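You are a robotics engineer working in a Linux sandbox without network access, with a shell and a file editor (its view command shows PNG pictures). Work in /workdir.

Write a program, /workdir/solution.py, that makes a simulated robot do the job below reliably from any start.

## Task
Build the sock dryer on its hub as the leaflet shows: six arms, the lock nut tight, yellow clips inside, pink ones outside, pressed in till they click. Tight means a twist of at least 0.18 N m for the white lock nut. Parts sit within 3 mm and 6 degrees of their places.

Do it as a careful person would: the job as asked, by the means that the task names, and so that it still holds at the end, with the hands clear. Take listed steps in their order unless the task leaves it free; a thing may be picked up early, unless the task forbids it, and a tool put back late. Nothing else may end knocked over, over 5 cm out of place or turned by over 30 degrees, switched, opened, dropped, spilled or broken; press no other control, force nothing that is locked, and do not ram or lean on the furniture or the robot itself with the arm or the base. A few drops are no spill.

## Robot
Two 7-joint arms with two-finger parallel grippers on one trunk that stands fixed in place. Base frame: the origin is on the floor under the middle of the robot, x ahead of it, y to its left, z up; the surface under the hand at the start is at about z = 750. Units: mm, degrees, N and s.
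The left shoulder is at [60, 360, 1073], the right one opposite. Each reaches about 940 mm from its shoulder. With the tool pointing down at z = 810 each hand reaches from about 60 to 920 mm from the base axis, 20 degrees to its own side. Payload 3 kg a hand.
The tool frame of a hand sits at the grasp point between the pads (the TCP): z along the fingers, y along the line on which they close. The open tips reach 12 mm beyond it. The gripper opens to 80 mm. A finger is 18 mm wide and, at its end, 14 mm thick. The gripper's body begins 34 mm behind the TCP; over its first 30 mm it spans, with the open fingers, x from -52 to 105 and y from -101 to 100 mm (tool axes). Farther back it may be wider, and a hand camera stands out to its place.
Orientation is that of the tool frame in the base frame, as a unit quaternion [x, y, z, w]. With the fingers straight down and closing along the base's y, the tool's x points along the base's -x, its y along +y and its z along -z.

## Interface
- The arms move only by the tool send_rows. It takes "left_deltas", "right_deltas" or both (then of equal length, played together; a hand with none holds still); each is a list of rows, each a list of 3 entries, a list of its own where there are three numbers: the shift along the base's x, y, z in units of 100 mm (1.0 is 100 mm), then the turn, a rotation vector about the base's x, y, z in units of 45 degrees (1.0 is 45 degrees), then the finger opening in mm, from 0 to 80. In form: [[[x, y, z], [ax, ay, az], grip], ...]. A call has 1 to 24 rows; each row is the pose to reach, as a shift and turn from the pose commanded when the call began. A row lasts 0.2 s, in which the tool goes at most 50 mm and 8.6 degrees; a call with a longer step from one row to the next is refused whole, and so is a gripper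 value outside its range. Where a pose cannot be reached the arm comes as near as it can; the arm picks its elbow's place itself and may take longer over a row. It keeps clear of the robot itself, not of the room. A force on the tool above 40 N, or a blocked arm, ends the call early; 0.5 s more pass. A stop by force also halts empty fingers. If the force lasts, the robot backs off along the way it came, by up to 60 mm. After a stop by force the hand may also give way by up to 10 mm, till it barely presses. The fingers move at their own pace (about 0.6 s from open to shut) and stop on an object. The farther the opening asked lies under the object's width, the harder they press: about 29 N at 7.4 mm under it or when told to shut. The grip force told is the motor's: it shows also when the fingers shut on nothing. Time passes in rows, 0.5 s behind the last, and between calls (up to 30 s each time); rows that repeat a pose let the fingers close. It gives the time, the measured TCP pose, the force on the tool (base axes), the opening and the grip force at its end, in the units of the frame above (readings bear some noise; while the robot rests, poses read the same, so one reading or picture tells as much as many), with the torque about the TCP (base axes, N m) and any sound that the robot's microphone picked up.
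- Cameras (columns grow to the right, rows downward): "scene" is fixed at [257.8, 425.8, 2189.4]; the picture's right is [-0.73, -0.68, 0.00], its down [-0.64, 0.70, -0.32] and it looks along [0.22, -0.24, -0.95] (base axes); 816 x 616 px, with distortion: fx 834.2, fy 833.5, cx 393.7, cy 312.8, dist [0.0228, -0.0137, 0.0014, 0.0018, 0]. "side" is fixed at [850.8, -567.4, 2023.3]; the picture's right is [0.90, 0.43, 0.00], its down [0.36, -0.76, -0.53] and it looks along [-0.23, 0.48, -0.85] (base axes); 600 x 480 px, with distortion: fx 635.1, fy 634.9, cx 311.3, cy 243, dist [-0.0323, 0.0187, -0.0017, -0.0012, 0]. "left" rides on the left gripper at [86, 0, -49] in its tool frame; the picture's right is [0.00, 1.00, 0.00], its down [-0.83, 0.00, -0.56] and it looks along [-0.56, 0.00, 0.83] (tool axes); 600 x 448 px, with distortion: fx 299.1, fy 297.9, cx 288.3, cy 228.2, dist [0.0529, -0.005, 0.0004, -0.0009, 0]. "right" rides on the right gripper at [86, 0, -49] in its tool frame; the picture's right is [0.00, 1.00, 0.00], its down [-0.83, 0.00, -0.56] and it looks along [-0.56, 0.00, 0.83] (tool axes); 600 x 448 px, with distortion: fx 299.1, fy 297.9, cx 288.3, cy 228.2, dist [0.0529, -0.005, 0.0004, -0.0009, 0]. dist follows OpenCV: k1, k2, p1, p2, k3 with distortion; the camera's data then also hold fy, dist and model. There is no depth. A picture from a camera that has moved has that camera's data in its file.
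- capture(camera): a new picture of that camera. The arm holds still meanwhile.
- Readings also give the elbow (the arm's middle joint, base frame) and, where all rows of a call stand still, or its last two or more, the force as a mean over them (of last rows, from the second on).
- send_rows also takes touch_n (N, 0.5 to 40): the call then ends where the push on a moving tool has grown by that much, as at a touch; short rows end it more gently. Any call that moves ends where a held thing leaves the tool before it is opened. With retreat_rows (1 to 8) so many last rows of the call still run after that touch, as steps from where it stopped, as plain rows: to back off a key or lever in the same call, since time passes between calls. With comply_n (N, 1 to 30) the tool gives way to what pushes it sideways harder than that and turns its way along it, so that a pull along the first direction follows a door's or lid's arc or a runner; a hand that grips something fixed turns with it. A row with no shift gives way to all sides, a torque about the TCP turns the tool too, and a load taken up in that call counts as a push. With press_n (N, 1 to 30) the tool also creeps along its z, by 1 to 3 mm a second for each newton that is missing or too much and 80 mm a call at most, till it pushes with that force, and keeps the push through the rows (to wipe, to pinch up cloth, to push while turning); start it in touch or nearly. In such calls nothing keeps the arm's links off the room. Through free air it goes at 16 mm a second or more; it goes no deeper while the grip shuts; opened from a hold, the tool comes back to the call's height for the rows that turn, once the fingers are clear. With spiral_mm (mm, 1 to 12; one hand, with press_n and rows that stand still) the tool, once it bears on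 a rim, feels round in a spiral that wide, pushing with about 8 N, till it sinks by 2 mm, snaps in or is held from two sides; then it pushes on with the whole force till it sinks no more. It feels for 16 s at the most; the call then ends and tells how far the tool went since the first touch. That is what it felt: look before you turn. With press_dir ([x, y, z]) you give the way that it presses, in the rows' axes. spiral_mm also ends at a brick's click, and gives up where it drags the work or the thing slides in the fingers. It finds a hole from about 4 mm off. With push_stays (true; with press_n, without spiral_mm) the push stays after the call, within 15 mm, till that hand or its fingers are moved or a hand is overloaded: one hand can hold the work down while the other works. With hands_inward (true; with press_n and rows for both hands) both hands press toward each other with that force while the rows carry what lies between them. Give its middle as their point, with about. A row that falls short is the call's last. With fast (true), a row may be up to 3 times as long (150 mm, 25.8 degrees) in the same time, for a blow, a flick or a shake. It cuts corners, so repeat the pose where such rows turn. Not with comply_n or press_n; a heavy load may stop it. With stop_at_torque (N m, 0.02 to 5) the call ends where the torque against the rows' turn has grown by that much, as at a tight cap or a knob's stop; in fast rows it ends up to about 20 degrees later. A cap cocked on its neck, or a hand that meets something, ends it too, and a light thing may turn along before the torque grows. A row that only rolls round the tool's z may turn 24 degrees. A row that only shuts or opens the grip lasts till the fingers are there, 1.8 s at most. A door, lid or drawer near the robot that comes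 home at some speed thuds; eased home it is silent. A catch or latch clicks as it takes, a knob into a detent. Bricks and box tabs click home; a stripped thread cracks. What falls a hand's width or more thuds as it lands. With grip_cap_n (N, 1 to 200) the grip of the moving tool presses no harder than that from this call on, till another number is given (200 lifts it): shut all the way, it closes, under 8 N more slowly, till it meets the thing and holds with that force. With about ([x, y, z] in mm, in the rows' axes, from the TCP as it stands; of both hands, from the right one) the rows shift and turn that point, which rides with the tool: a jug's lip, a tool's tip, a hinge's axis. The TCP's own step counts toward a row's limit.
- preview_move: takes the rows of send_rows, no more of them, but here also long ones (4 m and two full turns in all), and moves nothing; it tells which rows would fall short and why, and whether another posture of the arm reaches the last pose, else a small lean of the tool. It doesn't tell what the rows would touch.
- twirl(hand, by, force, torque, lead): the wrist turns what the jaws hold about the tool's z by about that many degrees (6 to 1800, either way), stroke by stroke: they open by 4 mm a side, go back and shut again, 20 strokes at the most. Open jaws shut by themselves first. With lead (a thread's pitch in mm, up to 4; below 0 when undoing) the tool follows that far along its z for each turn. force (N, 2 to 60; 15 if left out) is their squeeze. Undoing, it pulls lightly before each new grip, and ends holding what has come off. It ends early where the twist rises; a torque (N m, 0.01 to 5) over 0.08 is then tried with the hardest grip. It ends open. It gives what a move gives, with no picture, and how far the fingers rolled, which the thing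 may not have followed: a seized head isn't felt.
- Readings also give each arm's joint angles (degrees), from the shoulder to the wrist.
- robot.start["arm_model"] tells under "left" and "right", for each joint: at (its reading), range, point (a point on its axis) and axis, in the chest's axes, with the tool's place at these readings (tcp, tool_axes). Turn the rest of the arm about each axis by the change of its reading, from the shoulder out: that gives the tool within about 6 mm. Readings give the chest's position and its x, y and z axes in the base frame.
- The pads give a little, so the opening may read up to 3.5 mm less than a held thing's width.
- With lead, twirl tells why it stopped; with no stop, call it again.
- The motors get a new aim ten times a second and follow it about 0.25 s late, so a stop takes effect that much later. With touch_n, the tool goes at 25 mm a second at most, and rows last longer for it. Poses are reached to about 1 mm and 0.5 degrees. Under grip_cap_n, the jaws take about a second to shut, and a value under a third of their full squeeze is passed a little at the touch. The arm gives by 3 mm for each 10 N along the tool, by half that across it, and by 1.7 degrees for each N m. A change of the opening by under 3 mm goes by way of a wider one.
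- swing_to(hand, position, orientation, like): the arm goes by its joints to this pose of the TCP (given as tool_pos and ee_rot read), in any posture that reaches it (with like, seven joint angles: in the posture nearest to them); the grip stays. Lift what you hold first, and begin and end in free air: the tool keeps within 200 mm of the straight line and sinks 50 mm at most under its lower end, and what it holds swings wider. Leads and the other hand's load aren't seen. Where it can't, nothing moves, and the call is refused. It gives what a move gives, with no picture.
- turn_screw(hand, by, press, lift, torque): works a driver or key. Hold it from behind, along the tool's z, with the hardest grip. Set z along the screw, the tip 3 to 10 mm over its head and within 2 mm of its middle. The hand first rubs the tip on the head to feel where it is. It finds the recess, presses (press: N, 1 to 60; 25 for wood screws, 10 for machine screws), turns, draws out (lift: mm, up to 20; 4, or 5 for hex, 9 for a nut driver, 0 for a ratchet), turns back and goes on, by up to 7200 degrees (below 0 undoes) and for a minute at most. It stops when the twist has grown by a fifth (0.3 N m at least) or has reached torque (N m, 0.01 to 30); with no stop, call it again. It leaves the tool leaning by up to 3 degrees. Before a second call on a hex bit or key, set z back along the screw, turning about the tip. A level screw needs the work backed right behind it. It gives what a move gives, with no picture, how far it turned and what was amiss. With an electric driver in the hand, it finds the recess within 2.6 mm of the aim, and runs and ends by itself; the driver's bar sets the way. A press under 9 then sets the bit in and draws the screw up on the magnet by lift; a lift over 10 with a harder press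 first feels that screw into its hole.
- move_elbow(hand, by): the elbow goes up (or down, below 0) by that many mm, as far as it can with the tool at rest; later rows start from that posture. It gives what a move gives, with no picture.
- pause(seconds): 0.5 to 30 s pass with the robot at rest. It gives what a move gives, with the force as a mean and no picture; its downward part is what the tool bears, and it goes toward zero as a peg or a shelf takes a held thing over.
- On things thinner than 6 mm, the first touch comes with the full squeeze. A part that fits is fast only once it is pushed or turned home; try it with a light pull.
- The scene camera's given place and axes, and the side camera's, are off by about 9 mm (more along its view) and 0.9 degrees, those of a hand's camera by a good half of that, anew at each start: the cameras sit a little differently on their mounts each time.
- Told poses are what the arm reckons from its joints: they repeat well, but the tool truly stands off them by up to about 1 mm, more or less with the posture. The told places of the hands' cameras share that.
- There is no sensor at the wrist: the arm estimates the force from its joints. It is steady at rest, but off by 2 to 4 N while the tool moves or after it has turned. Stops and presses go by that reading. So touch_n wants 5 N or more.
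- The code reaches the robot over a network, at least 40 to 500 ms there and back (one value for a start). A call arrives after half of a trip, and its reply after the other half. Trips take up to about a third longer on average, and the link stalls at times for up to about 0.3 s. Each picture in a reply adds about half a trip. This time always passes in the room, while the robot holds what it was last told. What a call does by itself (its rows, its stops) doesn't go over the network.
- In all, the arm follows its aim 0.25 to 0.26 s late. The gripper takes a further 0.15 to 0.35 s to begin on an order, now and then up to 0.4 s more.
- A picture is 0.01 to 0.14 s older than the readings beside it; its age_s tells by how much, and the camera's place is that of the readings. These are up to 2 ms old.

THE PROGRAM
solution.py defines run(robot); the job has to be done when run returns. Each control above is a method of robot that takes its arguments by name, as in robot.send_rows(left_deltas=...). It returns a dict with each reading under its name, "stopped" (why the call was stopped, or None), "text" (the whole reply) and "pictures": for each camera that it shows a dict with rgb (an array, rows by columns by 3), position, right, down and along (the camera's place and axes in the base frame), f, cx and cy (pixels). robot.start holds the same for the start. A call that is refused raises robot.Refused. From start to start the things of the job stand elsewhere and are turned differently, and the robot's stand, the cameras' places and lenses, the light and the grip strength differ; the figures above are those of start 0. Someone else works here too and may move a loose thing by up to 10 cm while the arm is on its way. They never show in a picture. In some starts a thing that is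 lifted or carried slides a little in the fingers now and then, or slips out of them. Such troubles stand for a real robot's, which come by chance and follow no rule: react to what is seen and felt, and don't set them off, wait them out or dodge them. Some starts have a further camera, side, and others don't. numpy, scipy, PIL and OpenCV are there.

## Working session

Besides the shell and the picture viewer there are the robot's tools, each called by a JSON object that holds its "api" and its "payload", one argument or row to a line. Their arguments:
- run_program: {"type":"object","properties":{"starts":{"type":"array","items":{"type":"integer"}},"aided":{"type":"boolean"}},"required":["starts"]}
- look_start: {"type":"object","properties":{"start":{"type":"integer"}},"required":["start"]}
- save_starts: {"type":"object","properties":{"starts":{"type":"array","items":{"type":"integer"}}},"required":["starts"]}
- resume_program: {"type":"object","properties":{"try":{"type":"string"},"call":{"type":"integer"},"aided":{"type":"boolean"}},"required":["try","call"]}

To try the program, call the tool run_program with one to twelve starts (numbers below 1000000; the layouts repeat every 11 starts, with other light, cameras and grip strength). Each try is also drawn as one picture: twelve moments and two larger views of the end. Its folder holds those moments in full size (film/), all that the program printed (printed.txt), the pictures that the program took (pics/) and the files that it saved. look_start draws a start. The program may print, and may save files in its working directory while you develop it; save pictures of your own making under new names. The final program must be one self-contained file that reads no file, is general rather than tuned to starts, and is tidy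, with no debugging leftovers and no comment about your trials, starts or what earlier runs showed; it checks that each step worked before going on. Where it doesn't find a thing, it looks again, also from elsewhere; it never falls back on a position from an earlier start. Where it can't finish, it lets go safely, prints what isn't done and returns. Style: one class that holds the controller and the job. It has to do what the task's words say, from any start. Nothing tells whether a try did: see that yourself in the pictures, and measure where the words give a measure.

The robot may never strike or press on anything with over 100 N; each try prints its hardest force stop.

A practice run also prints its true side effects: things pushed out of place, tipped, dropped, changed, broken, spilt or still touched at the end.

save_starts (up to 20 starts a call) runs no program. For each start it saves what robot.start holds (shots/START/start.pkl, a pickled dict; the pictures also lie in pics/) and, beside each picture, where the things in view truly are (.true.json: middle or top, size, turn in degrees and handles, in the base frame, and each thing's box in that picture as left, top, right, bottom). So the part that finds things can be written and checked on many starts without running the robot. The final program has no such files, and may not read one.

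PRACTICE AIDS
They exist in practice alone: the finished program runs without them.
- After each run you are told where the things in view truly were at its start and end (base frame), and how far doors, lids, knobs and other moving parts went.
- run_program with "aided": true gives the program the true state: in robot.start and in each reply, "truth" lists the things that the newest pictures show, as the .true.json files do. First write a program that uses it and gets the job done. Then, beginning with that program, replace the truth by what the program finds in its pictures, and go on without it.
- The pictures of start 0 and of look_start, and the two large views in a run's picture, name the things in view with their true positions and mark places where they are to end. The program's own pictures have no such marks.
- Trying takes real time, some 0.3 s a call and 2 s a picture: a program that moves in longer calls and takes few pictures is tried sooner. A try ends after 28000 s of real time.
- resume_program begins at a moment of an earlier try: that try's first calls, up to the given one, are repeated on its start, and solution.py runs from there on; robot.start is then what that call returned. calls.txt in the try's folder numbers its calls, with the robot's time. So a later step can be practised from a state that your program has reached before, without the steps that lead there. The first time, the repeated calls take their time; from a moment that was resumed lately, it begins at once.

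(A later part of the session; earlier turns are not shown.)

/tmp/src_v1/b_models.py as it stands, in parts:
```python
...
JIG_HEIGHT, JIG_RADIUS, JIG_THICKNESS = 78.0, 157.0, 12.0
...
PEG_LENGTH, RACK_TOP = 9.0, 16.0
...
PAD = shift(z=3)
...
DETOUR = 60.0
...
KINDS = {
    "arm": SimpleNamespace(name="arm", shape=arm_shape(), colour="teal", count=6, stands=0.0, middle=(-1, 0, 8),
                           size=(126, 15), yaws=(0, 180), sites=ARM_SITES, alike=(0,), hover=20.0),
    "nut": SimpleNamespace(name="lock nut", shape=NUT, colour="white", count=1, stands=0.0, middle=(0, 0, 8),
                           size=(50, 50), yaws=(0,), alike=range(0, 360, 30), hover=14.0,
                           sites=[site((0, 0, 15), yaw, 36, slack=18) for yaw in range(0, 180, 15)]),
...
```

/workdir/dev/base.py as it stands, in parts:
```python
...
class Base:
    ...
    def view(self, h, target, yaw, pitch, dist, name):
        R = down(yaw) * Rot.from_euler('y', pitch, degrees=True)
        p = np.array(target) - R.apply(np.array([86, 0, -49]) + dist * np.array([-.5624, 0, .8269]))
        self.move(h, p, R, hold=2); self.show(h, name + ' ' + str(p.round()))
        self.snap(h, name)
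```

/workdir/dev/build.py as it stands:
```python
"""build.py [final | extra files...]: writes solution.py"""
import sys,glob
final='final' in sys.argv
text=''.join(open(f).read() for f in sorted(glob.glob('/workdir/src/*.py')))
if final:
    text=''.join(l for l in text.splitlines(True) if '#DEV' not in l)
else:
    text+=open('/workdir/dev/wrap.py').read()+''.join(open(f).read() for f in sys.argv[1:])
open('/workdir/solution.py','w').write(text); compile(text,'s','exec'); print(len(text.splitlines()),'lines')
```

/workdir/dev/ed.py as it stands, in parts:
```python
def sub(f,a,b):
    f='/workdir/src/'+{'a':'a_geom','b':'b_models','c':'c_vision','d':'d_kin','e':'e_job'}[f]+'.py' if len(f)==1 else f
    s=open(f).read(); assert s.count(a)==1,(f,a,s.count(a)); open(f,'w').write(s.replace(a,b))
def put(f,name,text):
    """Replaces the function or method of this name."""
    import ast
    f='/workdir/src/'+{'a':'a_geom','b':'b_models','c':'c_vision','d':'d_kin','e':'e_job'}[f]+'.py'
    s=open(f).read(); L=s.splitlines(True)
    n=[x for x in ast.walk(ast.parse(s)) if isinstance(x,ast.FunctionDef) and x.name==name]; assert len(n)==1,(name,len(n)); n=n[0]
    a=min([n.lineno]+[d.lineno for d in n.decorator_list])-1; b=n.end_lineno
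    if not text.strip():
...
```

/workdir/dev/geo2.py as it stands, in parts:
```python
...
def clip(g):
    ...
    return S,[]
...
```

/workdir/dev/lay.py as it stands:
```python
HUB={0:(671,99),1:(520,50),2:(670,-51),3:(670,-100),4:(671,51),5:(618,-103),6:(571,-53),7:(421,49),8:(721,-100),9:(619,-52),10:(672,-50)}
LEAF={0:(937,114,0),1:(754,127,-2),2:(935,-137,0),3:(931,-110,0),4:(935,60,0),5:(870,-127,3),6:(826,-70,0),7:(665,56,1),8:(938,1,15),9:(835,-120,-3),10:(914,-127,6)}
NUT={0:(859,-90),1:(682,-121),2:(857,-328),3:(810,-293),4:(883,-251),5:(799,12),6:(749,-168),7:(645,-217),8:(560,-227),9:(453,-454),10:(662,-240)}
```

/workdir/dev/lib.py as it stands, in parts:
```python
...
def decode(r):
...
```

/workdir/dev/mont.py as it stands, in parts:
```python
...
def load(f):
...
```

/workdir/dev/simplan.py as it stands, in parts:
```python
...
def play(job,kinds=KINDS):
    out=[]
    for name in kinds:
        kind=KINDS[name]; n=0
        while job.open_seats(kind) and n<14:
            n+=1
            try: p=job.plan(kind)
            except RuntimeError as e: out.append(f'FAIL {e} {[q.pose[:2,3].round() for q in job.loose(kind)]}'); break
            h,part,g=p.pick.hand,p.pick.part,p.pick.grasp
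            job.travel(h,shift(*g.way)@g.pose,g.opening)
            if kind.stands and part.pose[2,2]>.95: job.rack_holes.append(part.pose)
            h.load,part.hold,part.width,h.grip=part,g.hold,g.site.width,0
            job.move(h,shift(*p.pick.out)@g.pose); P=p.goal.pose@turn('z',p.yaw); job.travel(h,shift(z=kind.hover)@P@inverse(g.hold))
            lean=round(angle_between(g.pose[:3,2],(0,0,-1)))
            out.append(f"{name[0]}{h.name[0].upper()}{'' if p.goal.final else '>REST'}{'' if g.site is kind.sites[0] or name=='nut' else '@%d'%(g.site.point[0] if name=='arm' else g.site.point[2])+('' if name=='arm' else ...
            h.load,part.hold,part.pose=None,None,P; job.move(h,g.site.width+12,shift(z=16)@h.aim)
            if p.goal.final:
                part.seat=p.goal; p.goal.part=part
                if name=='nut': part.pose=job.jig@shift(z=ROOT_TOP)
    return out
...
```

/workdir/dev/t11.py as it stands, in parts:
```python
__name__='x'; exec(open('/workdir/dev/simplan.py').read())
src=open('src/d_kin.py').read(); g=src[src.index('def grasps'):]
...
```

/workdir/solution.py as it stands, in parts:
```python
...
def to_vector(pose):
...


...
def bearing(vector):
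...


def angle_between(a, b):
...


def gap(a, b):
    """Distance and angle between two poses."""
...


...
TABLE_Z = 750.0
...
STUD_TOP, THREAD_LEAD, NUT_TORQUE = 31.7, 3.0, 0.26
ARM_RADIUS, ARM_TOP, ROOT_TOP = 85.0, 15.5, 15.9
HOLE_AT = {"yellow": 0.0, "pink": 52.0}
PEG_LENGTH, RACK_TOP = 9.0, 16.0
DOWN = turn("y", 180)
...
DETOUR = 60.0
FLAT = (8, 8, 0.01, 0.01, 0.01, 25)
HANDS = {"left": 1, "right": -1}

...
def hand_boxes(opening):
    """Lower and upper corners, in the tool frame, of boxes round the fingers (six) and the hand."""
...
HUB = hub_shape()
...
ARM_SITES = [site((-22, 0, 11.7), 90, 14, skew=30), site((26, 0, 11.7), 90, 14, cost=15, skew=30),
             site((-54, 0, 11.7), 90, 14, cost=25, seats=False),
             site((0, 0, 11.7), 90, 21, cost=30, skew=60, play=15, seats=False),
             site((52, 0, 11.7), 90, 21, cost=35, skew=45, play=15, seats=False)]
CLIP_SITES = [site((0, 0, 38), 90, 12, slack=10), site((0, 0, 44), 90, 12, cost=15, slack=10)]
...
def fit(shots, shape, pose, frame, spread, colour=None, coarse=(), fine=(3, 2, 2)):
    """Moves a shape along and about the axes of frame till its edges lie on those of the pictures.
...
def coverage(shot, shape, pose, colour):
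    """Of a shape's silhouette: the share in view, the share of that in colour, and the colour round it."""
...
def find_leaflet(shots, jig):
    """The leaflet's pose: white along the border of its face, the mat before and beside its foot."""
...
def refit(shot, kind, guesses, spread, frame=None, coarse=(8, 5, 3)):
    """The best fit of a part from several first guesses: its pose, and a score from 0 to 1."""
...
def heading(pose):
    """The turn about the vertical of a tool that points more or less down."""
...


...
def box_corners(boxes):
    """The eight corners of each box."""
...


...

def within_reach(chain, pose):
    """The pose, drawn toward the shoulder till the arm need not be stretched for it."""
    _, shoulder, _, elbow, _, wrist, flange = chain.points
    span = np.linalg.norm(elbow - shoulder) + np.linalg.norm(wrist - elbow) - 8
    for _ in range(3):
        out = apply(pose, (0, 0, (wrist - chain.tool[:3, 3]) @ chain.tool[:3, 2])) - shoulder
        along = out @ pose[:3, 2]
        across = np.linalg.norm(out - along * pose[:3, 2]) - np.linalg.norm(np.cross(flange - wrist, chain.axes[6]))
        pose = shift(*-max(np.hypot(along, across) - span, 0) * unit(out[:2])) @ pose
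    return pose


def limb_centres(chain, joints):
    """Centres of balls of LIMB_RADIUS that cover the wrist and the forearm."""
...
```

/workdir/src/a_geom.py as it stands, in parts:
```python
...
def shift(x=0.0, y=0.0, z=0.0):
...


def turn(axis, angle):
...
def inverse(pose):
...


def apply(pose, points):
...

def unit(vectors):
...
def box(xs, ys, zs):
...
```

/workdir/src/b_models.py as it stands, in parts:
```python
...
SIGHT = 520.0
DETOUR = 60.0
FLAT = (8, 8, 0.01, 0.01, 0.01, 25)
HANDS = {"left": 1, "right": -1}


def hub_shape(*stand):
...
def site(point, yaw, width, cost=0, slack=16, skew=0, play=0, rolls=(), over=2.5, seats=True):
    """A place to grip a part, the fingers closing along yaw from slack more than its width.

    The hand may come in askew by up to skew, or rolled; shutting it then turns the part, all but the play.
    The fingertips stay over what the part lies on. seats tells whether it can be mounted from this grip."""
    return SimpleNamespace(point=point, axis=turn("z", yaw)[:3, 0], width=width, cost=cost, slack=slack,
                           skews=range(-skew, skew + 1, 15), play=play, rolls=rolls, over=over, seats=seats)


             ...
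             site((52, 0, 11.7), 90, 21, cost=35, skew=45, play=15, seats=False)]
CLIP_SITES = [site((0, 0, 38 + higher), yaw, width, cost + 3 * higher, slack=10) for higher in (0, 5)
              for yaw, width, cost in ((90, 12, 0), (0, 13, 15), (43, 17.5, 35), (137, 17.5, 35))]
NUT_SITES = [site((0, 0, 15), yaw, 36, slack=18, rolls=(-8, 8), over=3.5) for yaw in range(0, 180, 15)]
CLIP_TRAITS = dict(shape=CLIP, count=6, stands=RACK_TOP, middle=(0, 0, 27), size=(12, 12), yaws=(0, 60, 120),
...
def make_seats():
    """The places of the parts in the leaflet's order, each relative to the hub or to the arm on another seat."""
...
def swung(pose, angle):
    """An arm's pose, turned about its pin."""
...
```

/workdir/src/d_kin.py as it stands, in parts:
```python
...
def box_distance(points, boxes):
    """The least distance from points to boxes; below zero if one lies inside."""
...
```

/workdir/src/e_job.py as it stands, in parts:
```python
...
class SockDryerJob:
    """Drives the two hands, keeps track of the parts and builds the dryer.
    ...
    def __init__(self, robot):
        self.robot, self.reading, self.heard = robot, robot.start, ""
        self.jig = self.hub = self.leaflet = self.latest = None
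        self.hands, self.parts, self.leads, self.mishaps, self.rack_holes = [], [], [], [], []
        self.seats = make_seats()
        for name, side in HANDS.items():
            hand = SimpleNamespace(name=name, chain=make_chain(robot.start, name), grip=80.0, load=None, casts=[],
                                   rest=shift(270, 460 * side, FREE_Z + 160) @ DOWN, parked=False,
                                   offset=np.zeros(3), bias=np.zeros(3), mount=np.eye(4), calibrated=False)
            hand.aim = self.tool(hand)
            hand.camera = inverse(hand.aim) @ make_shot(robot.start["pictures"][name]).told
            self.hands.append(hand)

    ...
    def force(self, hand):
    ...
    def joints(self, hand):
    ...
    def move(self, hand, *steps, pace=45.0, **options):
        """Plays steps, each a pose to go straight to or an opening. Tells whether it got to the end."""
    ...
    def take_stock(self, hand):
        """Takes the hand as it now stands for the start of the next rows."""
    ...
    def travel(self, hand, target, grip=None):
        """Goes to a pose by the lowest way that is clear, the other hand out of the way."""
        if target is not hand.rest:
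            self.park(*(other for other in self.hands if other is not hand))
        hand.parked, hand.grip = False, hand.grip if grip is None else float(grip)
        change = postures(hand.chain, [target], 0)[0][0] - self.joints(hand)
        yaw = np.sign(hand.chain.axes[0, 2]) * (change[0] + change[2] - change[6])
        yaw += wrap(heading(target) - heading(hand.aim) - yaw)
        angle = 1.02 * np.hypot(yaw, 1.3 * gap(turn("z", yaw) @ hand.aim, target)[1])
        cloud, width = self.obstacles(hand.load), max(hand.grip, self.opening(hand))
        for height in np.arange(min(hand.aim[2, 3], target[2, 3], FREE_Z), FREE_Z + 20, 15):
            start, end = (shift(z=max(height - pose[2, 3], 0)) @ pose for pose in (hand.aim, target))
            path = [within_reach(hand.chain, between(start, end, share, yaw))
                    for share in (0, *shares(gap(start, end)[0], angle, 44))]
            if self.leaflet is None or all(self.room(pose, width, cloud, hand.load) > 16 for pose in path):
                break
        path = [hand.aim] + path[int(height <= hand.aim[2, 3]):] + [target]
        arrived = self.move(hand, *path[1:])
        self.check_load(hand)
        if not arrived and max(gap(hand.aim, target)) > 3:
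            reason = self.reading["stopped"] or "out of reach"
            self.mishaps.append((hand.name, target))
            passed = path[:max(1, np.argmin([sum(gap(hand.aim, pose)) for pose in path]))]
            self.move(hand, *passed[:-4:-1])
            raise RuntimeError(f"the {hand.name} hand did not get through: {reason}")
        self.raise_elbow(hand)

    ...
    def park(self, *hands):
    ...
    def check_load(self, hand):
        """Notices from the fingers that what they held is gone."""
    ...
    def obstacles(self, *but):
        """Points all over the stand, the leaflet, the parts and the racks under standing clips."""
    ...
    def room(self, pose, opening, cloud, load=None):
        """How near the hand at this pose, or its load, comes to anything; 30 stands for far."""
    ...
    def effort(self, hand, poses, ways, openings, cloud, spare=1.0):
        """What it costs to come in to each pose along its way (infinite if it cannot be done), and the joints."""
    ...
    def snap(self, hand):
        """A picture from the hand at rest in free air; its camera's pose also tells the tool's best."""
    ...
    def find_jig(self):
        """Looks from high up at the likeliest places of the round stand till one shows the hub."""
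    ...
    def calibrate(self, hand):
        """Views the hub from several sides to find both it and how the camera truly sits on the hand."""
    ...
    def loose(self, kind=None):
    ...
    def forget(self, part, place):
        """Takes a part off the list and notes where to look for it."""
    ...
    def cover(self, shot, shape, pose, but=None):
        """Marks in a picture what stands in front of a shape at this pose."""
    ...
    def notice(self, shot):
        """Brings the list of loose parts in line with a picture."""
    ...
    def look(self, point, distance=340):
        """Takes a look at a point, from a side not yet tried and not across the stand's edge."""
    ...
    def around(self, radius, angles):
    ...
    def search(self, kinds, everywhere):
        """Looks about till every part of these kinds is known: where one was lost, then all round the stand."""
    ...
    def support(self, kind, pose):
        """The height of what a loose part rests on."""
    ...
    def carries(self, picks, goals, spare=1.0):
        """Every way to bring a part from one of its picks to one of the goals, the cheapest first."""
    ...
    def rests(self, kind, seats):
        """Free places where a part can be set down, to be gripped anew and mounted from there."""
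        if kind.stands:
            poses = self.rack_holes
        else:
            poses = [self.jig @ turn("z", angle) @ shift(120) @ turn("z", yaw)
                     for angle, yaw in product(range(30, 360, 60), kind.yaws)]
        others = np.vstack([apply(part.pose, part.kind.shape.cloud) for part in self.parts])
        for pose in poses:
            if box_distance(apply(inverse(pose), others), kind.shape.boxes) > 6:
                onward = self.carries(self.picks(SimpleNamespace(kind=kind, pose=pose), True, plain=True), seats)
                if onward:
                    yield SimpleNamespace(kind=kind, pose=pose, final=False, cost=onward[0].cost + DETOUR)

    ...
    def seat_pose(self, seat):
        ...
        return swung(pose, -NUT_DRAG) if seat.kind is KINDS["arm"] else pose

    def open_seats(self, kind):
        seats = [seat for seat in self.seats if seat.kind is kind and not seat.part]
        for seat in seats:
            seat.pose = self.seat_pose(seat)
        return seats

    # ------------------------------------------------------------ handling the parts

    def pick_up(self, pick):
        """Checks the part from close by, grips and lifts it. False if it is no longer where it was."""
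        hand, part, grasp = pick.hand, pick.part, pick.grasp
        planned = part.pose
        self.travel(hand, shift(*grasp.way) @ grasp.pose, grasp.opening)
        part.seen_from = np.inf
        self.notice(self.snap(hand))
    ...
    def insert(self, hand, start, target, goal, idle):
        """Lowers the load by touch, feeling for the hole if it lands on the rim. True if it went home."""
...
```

View /workdir/v/a.png

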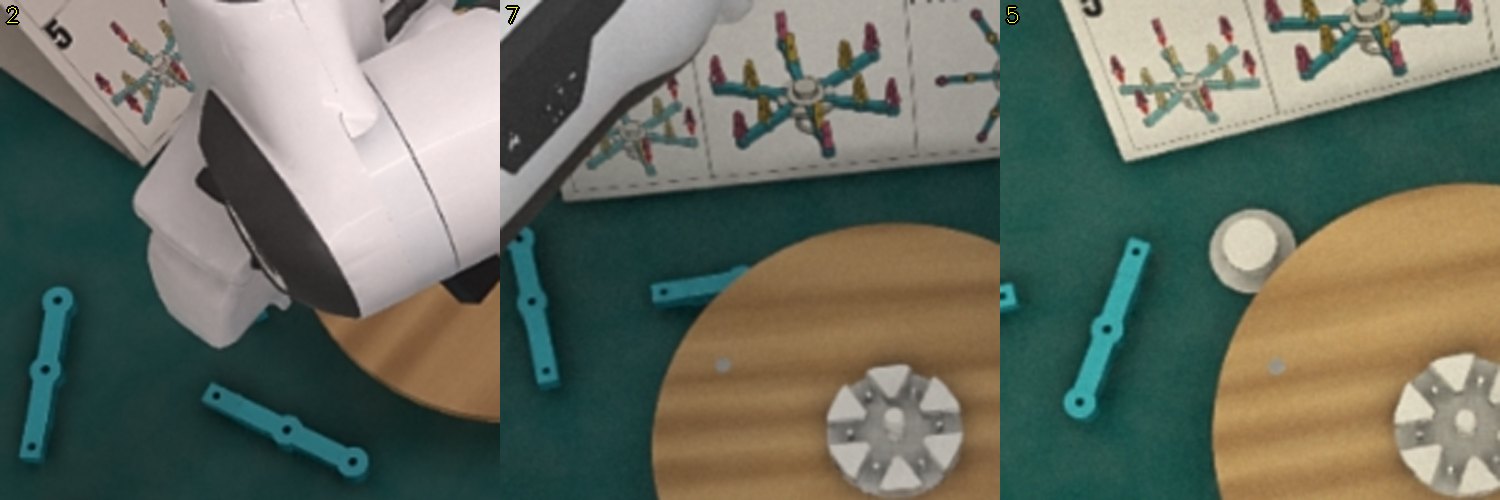

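```bash
cd /workdir && cat > /tmp/e1.py <<'EOF'
import sys; sys.path.insert(0,'/workdir/dev')
from ed import *
sub('b',"skews=range(-skew, skew + 1, 15), play","skew=skew, play")
sub('b',"slack=18, rolls=(-8, 8), over=3.5)","slack=16, rolls=(-12, -7, 7, 12), over=3.5)")
sub('b',"DETOUR = 60.0\n","""DETOUR = 60.0
PLAIN = SimpleNamespace(pitches=(12, 24), skews=(), spare=1.0)
USUAL = SimpleNamespace(pitches=(12, 24, 34, 44), skews=(15, 30, 45, 60), spare=1.0)
TIGHT = SimpleNamespace(pitches=(6, 12, 18, 24, 30, 37, 44), skews=(10, 20, 30, 40, 50, 60), spare=0.3)
""")
put('d','grasps','''
def grasps(kind, pose, floor, choice):
    """The ways to grip a part that lies at this pose, from a PLAIN, USUAL or TIGHT choice.

    Each has the tool's pose, the way out from it, and hold: the part's pose in the shut hand."""
    for place, sign in product(kind.sites, (1, -1)):
        closing = sign * pose[:3, :3] @ place.axis
        if abs(closing[2]) > 0.55 or (choice is PLAIN and place.cost):
            continue
        down = unit(closing[2] * closing - [0, 0, 1])
        centre, level = shift(*apply(pose, place.point)), np.eye(4)
        level[:3, :3] = np.c_[np.cross(closing, down), closing, down]
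        pitches = [0] + [side * pitch for pitch in choice.pitches for side in (1, -1)]
        twists = [(0, 0)] + [(side * skew, 0) for skew in choice.skews if skew <= place.skew for side in (1, -1)]
        twists += [(0, roll) for roll in place.rolls if choice is not PLAIN]
        for pitch, (skew, roll) in product(pitches, twists):
            slant, askew = np.radians(np.abs([pitch, skew]))
            opening = min(80, (place.width + place.slack) / np.cos(askew) + (24 - place.play) * np.tan(askew))
            square = level @ turn("y", pitch) @ inverse(PAD)
            tool = level @ turn("x", roll) @ inverse(level) @ square
            lowest = apply(centre @ tool, box((-9, 9), (-opening / 2 - 14, opening / 2 + 14), [12]))[:, 2].min()
            raised = centre @ shift(z=max(9 * (np.cos(slant) + np.sin(slant) - 1), floor + place.over - lowest))
            shut = raised @ turn("z", np.clip(skew, -place.play, place.play)) @ square
            tool = raised @ turn("z", skew) @ tool
            yield SimpleNamespace(pose=tool, hold=inverse(shut) @ pose, opening=opening, site=place,
                                  twist=abs(skew) + abs(roll), way=-40 * tool[:3, 2],
                                  seats=place.seats and not roll and not (kind is KINDS["nut"] and pitch),
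                                  cost=place.cost + 0.4 * abs(pitch) + 0.012 * pitch ** 2 + 1.2 * abs(skew)
                                  + 4 * abs(roll))
''')
put('e','way_out','''
    def way_out(self, part, grasp, others):
        """Shifts that take a gripped part off its support, out from under the stand's edge and up; or None."""
        kind, held = part.kind, grasp.pose @ grasp.hold
        if grasp.twist and box_distance(apply(inverse(held), others), kind.shape.boxes) < 2:
            return None
        rise = np.array([0, 0, PEG_LENGTH + 4 if kind.stands and part.pose[2, 2] > 0.9 else 4.0])
        points = (apply(held, kind.shape.cloud) - self.jig[:3, 3]) * [1, 1, 0]

        def under(offset):
            return (held[2, 3] < self.jig[2, 3] - JIG_THICKNESS
                    and np.linalg.norm((points + offset)[:, :2], axis=1).min() < JIG_RADIUS + 8)

        if not under(rise) and not under(grasp.way):
            return [rise, grasp.way]
        for angle in (0, 30, -30, 60, -60):
            steps = np.outer(np.arange(10, 130, 10), apply(turn("z", angle), unit(points.mean(0))))
            aside = next((step for step in steps if not under(step) and not under(step + grasp.way)), None)
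            if aside is not None and all(
                    self.room(shift(*offset) @ grasp.pose, grasp.site.width, others, load) > 1.5 for offset, load in
                    ((rise + aside / 2, None), (rise + aside, SimpleNamespace(kind=kind, hold=grasp.hold)),
                     (grasp.way + aside, None))):
                return [rise, rise + aside, grasp.way + aside]
        return None
''')
put('e','picks','''
    def picks(self, part, choice, seating=True):
        """The grasps of a part that a hand can make, each with its hand and cost, the cheapest first."""
        options = [grasp for grasp in grasps(part.kind, part.pose, self.support(part.kind, part.pose), choice)
                   if grasp.seats or not seating]
        others = self.obstacles(part)
        cloud, picks = np.vstack([others, apply(part.pose, part.kind.shape.cloud)]), []
        for hand in self.hands if options else []:
            poses, ways, openings = zip(*[(each.pose, each.way, each.opening) for each in options])
            for cost, angles, grasp in zip(*self.effort(hand, poses, ways, openings, cloud, choice.spare), options):
                out = self.way_out(part, grasp, others) if np.isfinite(cost) else None
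                if out:
                    picks.append(SimpleNamespace(hand=hand, part=part, grasp=grasp, wrist=angles[6], out=out,
                                                 cost=cost + grasp.cost + 8 * hand.parked + 20 * (len(out) - 2)))
        return sorted(picks, key=lambda pick: pick.cost)
''')
sub('e',"self.picks(SimpleNamespace(kind=kind, pose=pose), True, plain=True)","self.picks(SimpleNamespace(kind=kind, pose=pose), PLAIN)")
put('e','plan','''
    def plan(self, kind, choice=USUAL):
        """The next part of a kind to move: straight to a seat, the hardest seat first, or else to a rest."""
        parts, seats = self.loose(kind), self.open_seats(kind)
        table = []
        for part in parts:
            direct = self.carries(self.picks(part, PLAIN), seats)
            if not direct or direct[0].cost > DETOUR / 2:
                direct = self.carries(self.picks(part, choice)[:40], seats, choice.spare) or direct
            table.append([next((plan for plan in direct if plan.goal is seat), None) for seat in seats])
        pairs = zip(*linear_sum_assignment([[plan.cost if plan else 400 for plan in row] for row in table]))
        plans = [table[row][column] for row, column in pairs if table[row][column]]
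        easy = [plan for plan in plans if plan.cost < 1.5 * DETOUR]
        if easy:
            return min(easy, key=lambda plan: plan.cost - 2 * plan.effort)
        rests = list(self.rests(kind, seats))
        for part in parts:
            plans += self.carries(self.picks(part, choice, seating=False)[:30], rests, choice.spare)[:1]
        if plans:
            return min(plans, key=lambda plan: plan.cost)
        if choice is USUAL:
            return self.plan(kind, TIGHT)
        raise RuntimeError(f"no {kind.name} can be brought to its place")
''')
sub('/workdir/dev/simplan.py',"""]}'); break""","""]}'); return out""")
sub('/workdir/dev/simplan.py',"job.move(h,shift(*p.pick.out)@g.pose)","job.move(h,*[shift(*o)@g.pose for o in p.pick.out])")
sub('/workdir/dev/simplan.py',"' s%d'%g.skew if g.skew else ''","' s%d'%g.twist if g.twist else ''")
EOF
python3 /tmp/e1.py && (timeout 280 python3 dev/simplan.py 2 5 1 4 & timeout 280 python3 dev/simplan.py 7 6 8 9; wait)
```

```text
7 19s rows 784 aL@26 p34 63 | aL p24 22 | aL 0 | aL 1 | aL p12 27 | aL>REST@-50 s30 197 | aL p12 17 | nR 29 | yR@43/90 p24 46 | yR p24 35 | yR p24 29 | yR p12 34 | yR p12 20 | yR p12 19 | pR p12 31 | pR p12 20 | pR p12 19 | pR 20 | pR 14 | pL 28
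2 22s rows 842 aL p24 s15 43 | aL p12 11 | aL 1 | aL 1 | aL 4 | aL>REST@-50 p37 s60 261 | aL p12 24 | nR>REST p12 115 | nR 21 | yR p12 19 | yR p12 19 | yR p12 19 | yR p12 19 | yR 12 | yR 14 | pR p12 38 | pR p12 27 | pR 14 | pR 12 | pR 20 | pR 16
   !! joint jump [19.  8.  8.  3. 42.  5. 31.]
6 11s rows 713 aL p12 7 | aL 1 | aL 1 | aL 1 | aL 3 | aL 20 | nR 30 | yR p12 19 | yR p12 20 | yR 13 | yR 20 | yR 21 | yR 14 | pR p12 23 | pR p12 19 | pR p12 22 | pR 17 | pR 13 | pR 15
5 21s rows 675 aL s30 42 | aL 4 | aL 0 | aL 1 | aL 1 | aL 1 | nL>REST p7 s7 145 | nL 21 | yR p12 27 | yR 13 | yR p12 29 | yR 19 | yR 13 | yR 14 | pR@38/0 29 | pR@38/0 30 | pR p12 20 | pR@38/0 32 | pR p12 19 | pR 15
8 22s rows 868 aL@26 p12 31 | aL 10 | aR p24 48 | aR 11 | aL 33 | aL>REST@52 p24 s45 213 | aR 25 | nR>REST p24 147 | nR 21 | yR p12 19 | yR p12 19 | yR p12 19 | yR p12 19 | yR 14 | yR 15 | pR p24 55 | pR p12 45 | pR p12 19 | pR p12 23 | pR 14 | pR 14
   !! unreachable rows [ 9 10 11 12 13] [ 27. -17.  -0. 169. -27.  23. -98.]
   !! joint jump [11. 20.  3.  8. 41. 10. 34.]
   !! unreachable rows [0 1 2 3 4] [ 10.  -2.  -0. 169. -77.   6. -73.]
1 15s rows 727 aL p12 9 | aL@26 p12 43 | aL 0 | aL 1 | aL 1 | aL 1 | nR 29 | yR p12 19 | yR p12 32 | yR 14 | yR 19 | yR 13 | yR 14 | pR p12 28 | pR p12 30 | pR p12 19 | pR 13 | pR 15 | pL 23
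9 19s rows 732 aL 1 | aL 1 | aL 3 | aL 4 | aL 4 | aL@26 p24 s15 94 | nR 29 | yR@38/0 29 | yR@38/0 29 | yR p12 20 | yR p12 20 | yR 12 | yR 12 | pR p12 19 | pR p12 20 | pR 32 | pR p12 22 | pR p12 20 | pR 16
4 19s rows 763 aL@26 s15 55 | aL 0 | aL 1 | aL 1 | aL@26 p12 45 | aL 6 | nR>REST p24 125 | nR 21 | yR p12 21 | yR p12 19 | yR p12 20 | yR 15 | yR 12 | yR 13 | pR@38/0 p12 44 | pR p12 19 | pR p12 25 | pR p12 23 | pR 14 | pR@43/90 p34 81
```

```bash
cd /workdir && cat > /tmp/e2.py <<'EOF'
import sys; sys.path.insert(0,'/workdir/dev')
from ed import *
put('d','within_reach','''
def within_reach(chain, pose):
    """The pose, drawn toward or away from the shoulder till the arm is neither stretched nor folded."""
    _, shoulder, _, elbow, _, wrist, flange = chain.points
    span = np.linalg.norm(elbow - shoulder) + np.linalg.norm(wrist - elbow) - 8
    for _ in range(3):
        out = apply(pose, (0, 0, (wrist - chain.tool[:3, 3]) @ chain.tool[:3, 2])) - shoulder
        along = out @ pose[:3, 2]
        across = np.linalg.norm(out - along * pose[:3, 2]) - np.linalg.norm(np.cross(flange - wrist, chain.axes[6]))
        length = np.hypot(along, across)
        pose = shift(*(np.clip(length, 0.42 * span, span) - length) * unit(out[:2])) @ pose
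    return pose
''')
s=open('/workdir/src/e_job.py').read()
head=s[:s.index("    # ------------------------------------------------------------ handling the parts")]
tail='''    # ------------------------------------------------------------ watching the work

    def see_hub(self, shot):
        """Follows the hub, which has some play in its stand."""
        self.cover(shot, HUB, self.hub)
        in_view = coverage(shot, HUB, self.hub, "white")[0]
        pose, agreement = max((fit([shot], HUB, self.hub @ turn("z", yaw), self.hub, SNUG) for yaw in (-1, 0, 1)),
                              key=lambda found: found[1])
        self.log("  hub", to_vector(inverse(self.jig) @ pose)[[0, 1, 5]], "score", agreement, "view", in_view)  #DEV
        if in_view > 0.2 and agreement > 0.65 and max(gap(pose, self.jig)) < 3.5:
            self.hub = pose

    def see_mounted(self, shot, seat):
        """Follows a mounted part, and the clips on it. Tells whether the picture showed it well."""
        part, kind = seat.part, seat.kind
        self.cover(shot, kind.shape, part.pose, part)
        if kind is KINDS["arm"]:
            guesses = [swung(self.hub @ seat.local, angle) for angle in (-2, 0, 2)] + [part.pose]
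            pose, score = refit(shot, kind, guesses, SNUG, guesses[1] @ shift(PIN_RADIUS - ARM_RADIUS), coarse=())
        elif kind is KINDS["nut"]:
            guesses = [self.hub @ shift(z=z) for z in np.arange(ARM_TOP, STUD_TOP + 1, 1.5)]
            pose, score = max((refit(shot, kind, [guess], (0.5, 0.5, 3, 1, 1, 0.01), coarse=()) for guess in guesses),
                              key=lambda found: found[1])
        else:
            pose, score = refit(shot, kind, [part.pose], SNUG, coarse=(5,))
        in_view, coloured, _ = coverage(shot, kind.shape, pose, kind.colour)
        self.log("  seen", kind.name, to_vector(inverse(self.hub @ seat.local if not seat.base else self.seat_pose(seat)) @ pose)[[0, 1, 2, 5]], "score", score, "view", in_view, "col", coloured)  #DEV
        if in_view > 0.6 and coloured < 0.35:
            self.forget(part, pose[:3, 3])
            raise RuntimeError(f"a {kind.name} does not sit in its place")
        if in_view < 0.25 or score < 0.5:
            return False
        for other in self.seats:
            if other.base is seat and other.part:
                other.part.pose = pose @ inverse(part.pose) @ other.part.pose
        part.pose = pose
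        return True

    def see_load(self, hand, shot):
        """Finds how the part truly sits between the fingers."""
        part, frame = hand.load, shot.tool @ PAD
        kind, held = part.kind, inverse(PAD) @ part.hold
        self.cover(shot, kind.shape, frame @ held, part)
        spread = (2, 0.3, 2, 0.3, 4, 8 if part.grasp.site.play else 0.3)
        slides = [shift(z=-6), shift(z=6), shift(-6), shift(6), turn("y", -10), turn("y", 10)]
        slides += [turn("z", angle) for angle in (-12, 12) if part.grasp.site.play]

        def judge(pose, coarse=()):
            pose, score = refit(shot, kind, [pose], spread, frame, coarse)
            return score - coverage(shot, kind.shape, pose, kind.colour)[2], score, pose

        merit, score, pose = judge(frame @ held)
        first = merit  #DEV
        if score < 0.8:
            rough = max((judge(frame @ slide @ held, (16, 8, 4)) for slide in slides), key=lambda found: found[0])[2]
            foot = shift(*(rough - frame)[:3, 3]) @ frame
            polished = [judge(foot @ turn("y", angle) @ inverse(foot) @ rough) for angle in (-4, 0, 4)]
            merit, score, pose = max([(merit + 0.04, score, pose)] + polished, key=lambda found: found[0])
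        self.log("  load", to_vector(inverse(frame) @ pose @ inverse(held)), "score", score, "merit", first, merit)  #DEV
        if score > 0.45:
            part.hold = inverse(shot.tool) @ pose
        part.pose = shot.tool @ part.hold

    def see_goal(self, shot, goal):
        """Where the picture shows a goal: a seat moves with the hub or the arm that it is on."""
        if not goal.final:
            return goal.pose
        self.see_hub(shot)
        if goal.base:
            self.see_mounted(shot, goal.base)
        return self.seat_pose(goal)

    def inspect(self):
        """Looks the work over from above, and notices any part that has left its seat."""
        views = [(cost, hand, pose) for hand in self.hands
                 for cost, _, pose in self.views(hand, apply(self.jig, (0, 0, ARM_TOP)), 290, (20, 30))]
        if not views:
            raise RuntimeError("the work cannot be seen from above")
        _, hand, pose = min(views, key=lambda view: view[0])
        self.travel(hand, pose, 80)
        shot = self.snap(hand)
        self.see_hub(shot)
        for seat in self.seats:
            if seat.part and seat.kind is not KINDS["nut"]:
                self.see_mounted(shot, seat)

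    def crooked(self):
        """The seats whose arms have swung aside on their pins, the worst first."""
        def stray(seat):
            return abs(apply(inverse(self.hub @ seat.local) @ seat.part.pose, (HOLE_AT["pink"], 0, 0))[1])

        return sorted((seat for seat in self.seats if seat.kind is KINDS["arm"] and stray(seat) > STRAY),
                      key=stray, reverse=True)

    # ------------------------------------------------------------ handling the parts

    def grip(self, hand, grasp, pose):
        """Comes in by touch to the pose of a grasp and shuts the fingers."""
        if not self.move(hand, shift(*0.6 * grasp.way) @ pose, pose, pose, 0, pace=10, touch_n=9 + grasp.twist / 5):
            self.withdraw(hand, grasp, pose, "the fingers met something on their way in")
        self.log("  grip", self.opening(hand), self.reading[hand.name + "_finger_force"], self.force(hand), to_vector(inverse(pose) @ self.tool(hand)))  #DEV

    def withdraw(self, hand, grasp, pose, reason):
        """Gives up a grasp."""
        self.mishaps.append((hand.name, grasp.pose))
        self.move(hand, grasp.opening, shift(*grasp.way) @ pose, pace=18)
        raise RuntimeError(reason)

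    def pick_up(self, pick):
        """Checks the part from close by, grips and lifts it."""
        hand, part, grasp = pick.hand, pick.part, pick.grasp
        kind, planned = part.kind, part.pose
        self.travel(hand, shift(*grasp.way) @ grasp.pose, grasp.opening)
        part.seen_from = np.inf
        self.notice(self.snap(hand))
        part.pose = min((part.pose @ turn("z", yaw) for yaw in kind.alike), key=lambda pose: gap(pose, planned)[1])
        if kind is KINDS["nut"]:
            part.pose[:3, :3] = planned[:3, :3]
        pose = part.pose @ inverse(planned) @ grasp.pose
        self.log("  hover", to_vector(inverse(grasp.pose) @ pose), "d", part.seen_from, "known", any(other is part for other in self.parts))  #DEV
        if not any(other is part for other in self.parts) or np.any(np.array(gap(pose, grasp.pose)) > (6, 10)):
            raise RuntimeError(f"a {kind.name} is not where it was seen")
        self.grip(hand, grasp, pose)
        out = [shift(*offset) @ pose for offset in pick.out]
        if grasp.twist and len(out) > 2:
            self.move(hand, *out[:-1], pace=10)
            pose, out = out[-2], out[-1:]
        if not -4.5 < self.opening(hand) - grasp.site.width < 3:
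            self.withdraw(hand, grasp, pose, f"a {kind.name} was not gripped as planned")
        if self.support(kind, part.pose) == TABLE_Z + RACK_TOP:
            self.rack_holes.append(part.pose)
        hand.load, part.hold, part.grasp = part, grasp.hold, grasp
        self.move(hand, *out, pace=15)
        self.check_load(hand)

    def put_down(self, hand, goal, yaw):
        """Carries the load over its goal, lines the two up by eye and lowers it till it sits."""
        part, tries = hand.load, 0
        above, place = shift(z=part.kind.hover), goal.pose @ turn("z", yaw)
        planned = target = place @ inverse(part.hold)
        for _ in range(6):
            self.travel(hand, above @ target)
            shot, hand.idle = self.snap(hand), self.force(hand)
            self.see_load(hand, shot)
            place = self.see_goal(shot, goal) @ turn("z", yaw)
            target = place @ inverse(part.hold)
            if np.any(np.array(gap(target, planned)) > (8, 6)):
                raise RuntimeError(f"a {part.kind.name} sits in the fingers otherwise than planned")
            if np.any(np.array(gap(above @ target, hand.aim)) > (4, 3)):
                continue
            if self.insert(hand, above @ target, target, goal):
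                part.pose = place
                return
            self.move(hand, shift(z=5) @ hand.aim, above @ target, pace=8)
            self.check_load(hand)
            tries += 1
            if tries == 3:
                break
        self.mishaps.append((hand.name, target))
        raise RuntimeError(f"a {part.kind.name} did not go into its place")

    def insert(self, hand, start, target, goal):
        """Lowers the load by touch, feeling for the hole if it lands on the rim. True if it went home."""
        def height():
            self.check_load(hand)
            self.log("  insert", (self.tool(hand) - target)[:3, 3], "F", self.force(hand) - hand.idle, self.heard)  #DEV
            return self.tool(hand)[2, 3] - target[2, 3]

        def press(**options):
            self.move(hand, hand.aim, hand.aim, hand.aim, press_dir=[0, 0, -1], **options)
            self.take_stock(hand)
            return height()

        self.heard = ""
        if goal.final and goal.kind is KINDS["nut"]:
            self.move(hand, start, shift(z=-10) @ target, pace=2, touch_n=6)
            return -5 < height() < 2
        self.move(hand, start, shift(z=-3 if goal.final else -0.5) @ target, pace=2.5, touch_n=11)
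        high = height() > 2.2
        if high and (goal.final or goal.kind.stands) and "snap" not in self.heard:
            high = press(press_n=12, spiral_mm=4) > 2.2
        if not (goal.final and goal.kind.stands):
            return not (high and goal.final)
        if not high and "snap" not in self.heard:
            press(press_n=20)
        return "snap" in self.heard

    def let_go(self, hand):
        """Takes the push off the part, opens and draws the fingers up."""
        part, hand.load = hand.load, None
        part.hold = None
        eased = shift(z=0.3 * max((self.force(hand) - hand.idle)[2], 0)) @ hand.aim
        self.move(hand, eased, part.grasp.site.width + 12, shift(z=36) @ eased, pace=18)

    def deliver(self, plan):
        """Brings what a hand holds to its seat or its rest."""
        hand, part, goal = plan.pick.hand, plan.pick.part, plan.goal
        self.put_down(hand, goal, plan.yaw)
        if not goal.final:
            self.let_go(hand)
            return
        part.seat, goal.part = goal, part
        if part.kind is KINDS["nut"]:
            hand.load = part.hold = None
            self.tighten(hand, goal)
        else:
            self.let_go(hand)
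            self.see_mounted(self.snap(hand), goal)

    def tighten(self, hand, seat):
        """Screws the nut, which lies between the fingers, down onto the arms till it is tight."""
        nut, upright = seat.part, turn("z", heading(hand.aim)) @ DOWN
        for _ in range(8):
            self.call("twirl", hand=hand.name, by=720, lead=THREAD_LEAD, torque=NUT_TORQUE)
            self.take_stock(hand)
            stiff = "torque asked for" in (self.reading["stopped"] or "")
            self.log("  twirl", self.tool(hand)[:3, 3], self.opening(hand), self.force(hand), self.joints(hand), self.heard)  #DEV
            seen = self.see_mounted(self.snap(hand), seat)
            height = (nut.pose - self.hub)[2, 3] - ARM_TOP
            if stiff and height < 1.5:
                self.tight = True
                break
            if not seen:
                break
            self.move(hand, shift(*self.hub[:2, 3], nut.pose[2, 3] + 17) @ upright, pace=3, touch_n=9)
            if stiff:
                self.call("twirl", hand=hand.name, by=-360, lead=-THREAD_LEAD)
                self.take_stock(hand)
        self.move(hand, 56, shift(z=36) @ hand.aim, pace=18)
        if not self.tight:
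            raise RuntimeError("the lock nut is not yet tight")

    def return_to_nut(self):
        """Takes up the tightening again; a nut that is not seen on the stud counts as lost."""
        seat = next(seat for seat in self.seats if seat.kind is KINDS["nut"])
        picks = [pick for pick in self.picks(seat.part, PLAIN)]
        if picks:
            hand, grasp = picks[0].hand, picks[0].grasp
            self.travel(hand, shift(*grasp.way) @ grasp.pose, grasp.opening)
            shot = self.snap(hand)
            self.see_hub(shot)
            if self.see_mounted(shot, seat):
                self.grip(hand, grasp, shift(*(seat.part.pose - grasp.pose @ grasp.hold)[:3, 3]) @ grasp.pose)
                self.tighten(hand, seat)
                return
        self.forget(seat.part, self.hub[:3, 3])
        raise RuntimeError("the lock nut is not on the stud")

    def straighten(self, seat):
        """Swings a crooked arm back by gripping it, or its outer clip, where that ought to be."""
        outer = [other.part for other in self.seats if other.base is seat][-1]
        part, place = (outer, CLIP_SITES[0]) if outer else (seat.part, ARM_SITES[1])
        right = self.hub @ seat.local @ inverse(seat.part.pose)
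        pick = next((pick for pick in self.picks(part, USUAL) if pick.grasp.site is place and not pick.grasp.twist), None)
        if pick is None:
            raise RuntimeError("a crooked arm cannot be gripped")
        hand, grasp = pick.hand, pick.grasp
        self.travel(hand, shift(*grasp.way) @ right @ grasp.pose, grasp.opening)
        shot, hub = self.snap(hand), self.hub
        self.see_hub(shot)
        pose = shift(*(self.hub - hub)[:3, 3]) @ right @ grasp.pose
        self.grip(hand, grasp, pose)
        self.move(hand, pose, grasp.opening, shift(*grasp.way) @ pose, pace=18)

    def lay_down(self, hand):
        """Sets the load down on a free spot of the bench, to be found anew there."""
        part, cloud = hand.load, self.obstacles(hand.load)
        level = shift(*-hand.aim[:3, 3]) @ hand.aim
        depth = -min(apply(level @ part.hold, part.kind.shape.cloud)[:, 2].min(),
                     apply(level, box_corners(hand_boxes(50)))[..., 2].min())
        poses = [shift(*place) @ shift(z=depth + 30) @ level for radius in (300, 360, 420)
                 for place in self.around(radius, range(0, 360, 15))]
        costs = self.effort(hand, poses, np.zeros((len(poses), 3)), [50] * len(poses), cloud)[0]
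        costs += [0.05 * gap(pose, hand.aim)[0] - 3 * self.room(pose, 80, cloud + [0, 0, 30], part) for pose in poses]
        pose = poses[np.argmin(costs)]
        self.travel(hand, pose)
        hand.idle = self.force(hand)
        self.move(hand, shift(z=-29) @ pose, pace=4, touch_n=8)
        self.let_go(hand)
        self.forget(part, pose[:3, 3])

    def carry_on(self, hand):
        """Plans anew for a part that a hand still holds."""
        part = hand.load
        grasp = SimpleNamespace(hold=part.hold, site=part.grasp.site, cost=0.0)
        picks = [SimpleNamespace(hand=hand, part=part, grasp=grasp, wrist=self.joints(hand)[6], cost=0.0)]
        seats = self.open_seats(part.kind)
        centred = part.kind is not KINDS["nut"] or part.hold[2, 2] < -0.998 and abs(part.hold[0, 3]) < 2.5
        plans = self.carries(picks, seats, TIGHT.spare) if part.grasp.seats and centred else []
        if not plans or plans[0].cost > DETOUR:
            plans += self.carries(picks, list(self.rests(part.kind, seats)), TIGHT.spare)
        if plans:
            self.deliver(min(plans, key=lambda plan: plan.cost))
        else:
            self.lay_down(hand)

    # ------------------------------------------------------------ the job

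    def prepare(self):
        """Finds the hub, calibrates both cameras on it and surveys the bench."""
        first, shots = self.find_jig(), []
        for hand in sorted(self.hands, key=lambda hand: hand is not first):
            shots += self.calibrate(hand)
            for place in self.around(290, HANDS[hand.name] * np.array([110, 55])):
                self.look(place)
                shots.append(self.latest)
        self.leaflet = find_leaflet(shots, self.jig)[0]
        self.log("jig", to_vector(self.jig), "leaflet", to_vector(self.leaflet))  #DEV
        self.search(KINDS.values(), everywhere=True)

    def mount(self, kind):
        """Moves one part of a kind."""
        self.search([kind], everywhere=not self.loose(kind))
        if not self.loose(kind):
            raise RuntimeError(f"no further {kind.name} was found")
        plan = self.plan(kind)
        self.log("PLAN", kind.name, plan.pick.hand.name, plan.pick.part.pose[:2, 3].round(), "->", plan.goal.pose[:2, 3].round(), "seat" if plan.goal.final else "REST", "site", plan.pick.grasp.site.point, round(bearing(plan.pick.grasp.site.axis)), "lean", round(angle_between(plan.pick.grasp.pose[:3, 2], (0, 0, -1))), "twist", plan.pick.grasp.twist, "cost", round(plan.pick.cost), round(plan.cost))  #DEV
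        self.pick_up(plan.pick)
        self.deliver(plan)

    def step(self):
        """Does the next thing in the leaflet's order. True once nothing is left to do."""
        due = next((seat.kind for seat in self.seats if not seat.part), None)
        laden = next((hand for hand in self.hands if hand.load), None)
        if not all(hand.calibrated for hand in self.hands):
            self.prepare()
        elif laden:
            self.carry_on(laden) if laden.load.kind is due else self.lay_down(laden)
        elif not self.tight and not self.open_seats(KINDS["nut"]):
            self.return_to_nut()
        elif due is not self.stage:
            self.inspect()
            for most in (1, 6, 6) if self.tight and due is not KINDS["pink"] else ():
                if self.crooked():
                    for seat in self.crooked()[:most]:
                        self.straighten(seat)
                    self.inspect()
            self.stage = due
        elif due:
            self.mount(due)
        return self.stage is None

    def build(self):
        """Steps on till the job is done or nothing has got on for a while; then frees and clears the hands."""
        best = idle = 0
        while idle < PATIENCE:
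            try:
                self.checkpoint()  #DEV
                if self.step():
                    break
            except RuntimeError as trouble:
                print(f"Planning anew: {trouble}.")
            mounted = sum(seat.part is not None for seat in self.seats)
            best, idle = max(best, mounted), 0 if mounted > best else idle + 1
        for hand, _ in product(self.hands, range(2)):
            try:
                if hand.load:
                    self.lay_down(hand)
                self.park(hand)
            except RuntimeError as trouble:
                print(f"While clearing the hands: {trouble}.")
        self.report()

    def report(self):
        undone = [f"{count} x {kind.name} not mounted" for kind in KINDS.values()
                  if (count := sum(seat.kind is kind and not seat.part for seat in self.seats))]
        undone += ["the lock nut is not tight"] * (not self.tight)
        undone = undone or ["an arm stands a little crooked"] * bool(self.crooked())
        print("Not done: " + "; ".join(undone) + "." if undone else "The sock dryer is built.")


def run(robot):
    SockDryerJob(robot).build()
'''
open('/workdir/src/e_job.py','w').write(head+tail)
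sub('e',"self.seats = make_seats()\n",'self.seats, self.stage, self.tight = make_seats(), KINDS["arm"], False\n')
sub('e',"@ DOWN, parked=False,","@ DOWN, parked=False, idle=np.zeros(3),")
sub('b',"FLAT = (8, 8, 0.01, 0.01, 0.01, 25)\n","PATIENCE, STRAY = 14, 1.8\nFLAT, SNUG = (8, 8, 0.01, 0.01, 0.01, 25), (0.8, 0.8, 0.01, 0.01, 0.01, 3)\n")
sub('b',"""CLIP_SITES = [site((0, 0, 38 + higher), yaw, width, cost + 3 * higher, slack=10) for higher in (0, 5)
              for yaw, width, cost in ((90, 12, 0), (0, 13, 15), (43, 17.5, 35), (137, 17.5, 35))]""",
"""CLIP_SITES = [site((0, 0, 38 + higher), yaw, width, cost + 3 * higher, slack=10, play=play) for higher in (0, 5)
              for yaw, width, cost, play in ((90, 12, 0, 0), (0, 13, 15, 0), (43, 17.5, 35, 5), (137, 17.5, 35, 5))]""")
EOF
python3 /tmp/e2.py
cat > dev/wrap.py <<'EOF'


# ---- development only
import pickle as _pickle, time as _time, traceback as _tb, io as _io, base64 as _b64, zlib as _zlib
np.set_printoptions(suppress=True, linewidth=220, precision=2)
_LIMIT = dict(time=1500, idle=7, stop=None)
class _Abort(BaseException): pass
def _log(self, *a):
    print("[%d %.0fs]" % (getattr(self.robot, "count", 0), self.reading["time_s"]), *[round(float(x), 2) if isinstance(x, (float, np.floating)) else x for x in a])
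def _shared():
    t = {"k" + n: k for n, k in KINDS.items()}
    t.update({"s%s%d" % (n, i): s for n, k in KINDS.items() for i, s in enumerate(k.sites)})
    return t
def _dump(job):
    ids = {id(v): k for k, v in _shared().items()}
    class P(_pickle.Pickler):
        def persistent_id(self, o): return ids.get(id(o))
    f = _io.BytesIO(); d = {k: v for k, v in vars(job).items() if k not in ("robot", "latest", "log")}
    d["reading"] = {k: v for k, v in job.reading.items() if k not in ("pictures", "truth", "arm_model")}
    P(f).dump(d)
    return _b64.b64encode(_zlib.compress(f.getvalue())).decode()
def _load(text, robot):
    class U(_pickle.Unpickler):
        def persistent_load(self, k): return _shared()[k]
    job = SockDryerJob.__new__(SockDryerJob); vars(job).update(U(_io.BytesIO(_zlib.decompress(_b64.b64decode(text)))).load())
    job.robot, job.latest = robot, None
    return job
_seen = dict(best=0, idle=0)
def _checkpoint(self):
    with open("states.txt", "a") as f: f.write("%d %s\n" % (self.robot.count, _dump(self)))
    n = sum(s.part is not None for s in self.seats)
    _seen.update(idle=0 if n > _seen["best"] else _seen["idle"] + 1, best=max(n, _seen["best"]))
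    if self.reading["time_s"] > _LIMIT["time"] or _seen["idle"] > _LIMIT["idle"] or _LIMIT["stop"] and _LIMIT["stop"](self, n): raise _Abort("dev abort at %d mounted" % n)
SockDryerJob.log, SockDryerJob.checkpoint = _log, _checkpoint
class Recorder:
    def __init__(self, robot):
        self._r, self.start, self.Refused, self.count = robot, robot.start, robot.Refused, 0
        self._f = open("record.pk", "wb"); self._put("start", {}, robot.start)
    def _put(self, name, kw, r):
        r = dict(r)
        r["pictures"] = {c: {**p, "rgb": cv2.imencode(".png", np.ascontiguousarray(p["rgb"]), [cv2.IMWRITE_PNG_COMPRESSION, 1])[1]} for c, p in (r.get("pictures") or {}).items()}
        _pickle.dump((name, kw, r), self._f); self._f.flush()
    def __getattr__(self, name):
        def call(**kw):
            self.count += 1
            try: r = getattr(self._r, name)(**kw)
            except self.Refused as e:
                self._put(name, kw, {"refused": str(e)}); raise
            self._put(name, kw, r)
            skip = ("left_", "right_", "chest", "time_s", "stops so far", "left joints", "right joints", "stopped")
            extra = [l for l in r["text"].split("\n") if not l.startswith(skip)]
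            if name != "capture" and (extra or r["stopped"]): print("    [%d] %s:" % (self.count, name), (r["stopped"] or "").split(";")[0], "|", " | ".join(extra)[:300])
            return r
        return call
_run = globals().get("run")
def run(robot):
    t = _time.time()
    try: _run(Recorder(robot))
    except _Abort as e: print(e)
    except Exception: print(_tb.format_exc())
    print("wall", round(_time.time() - t), "cpu", round(_time.process_time()))
EOF
python3 dev/build.py; python3 -m pyflakes solution.py 2>&1 | head; timeout 200 python3 dev/simplan.py 1
```

```text
1681 lines
python3.13: No module named pyflakes
1 16s rows 735 aL p12 9 | aL@26 p12 43 | aL 0 | aL 1 | aL 1 | aL 1 | nR 29 | yR p12 19 | yR p12 32 | yR 14 | yR 19 | yR 13 | yR 14 | pR p12 28 | pR p12 30 | pR p12 19 | pR 13 | pR 15 | pL 23
```

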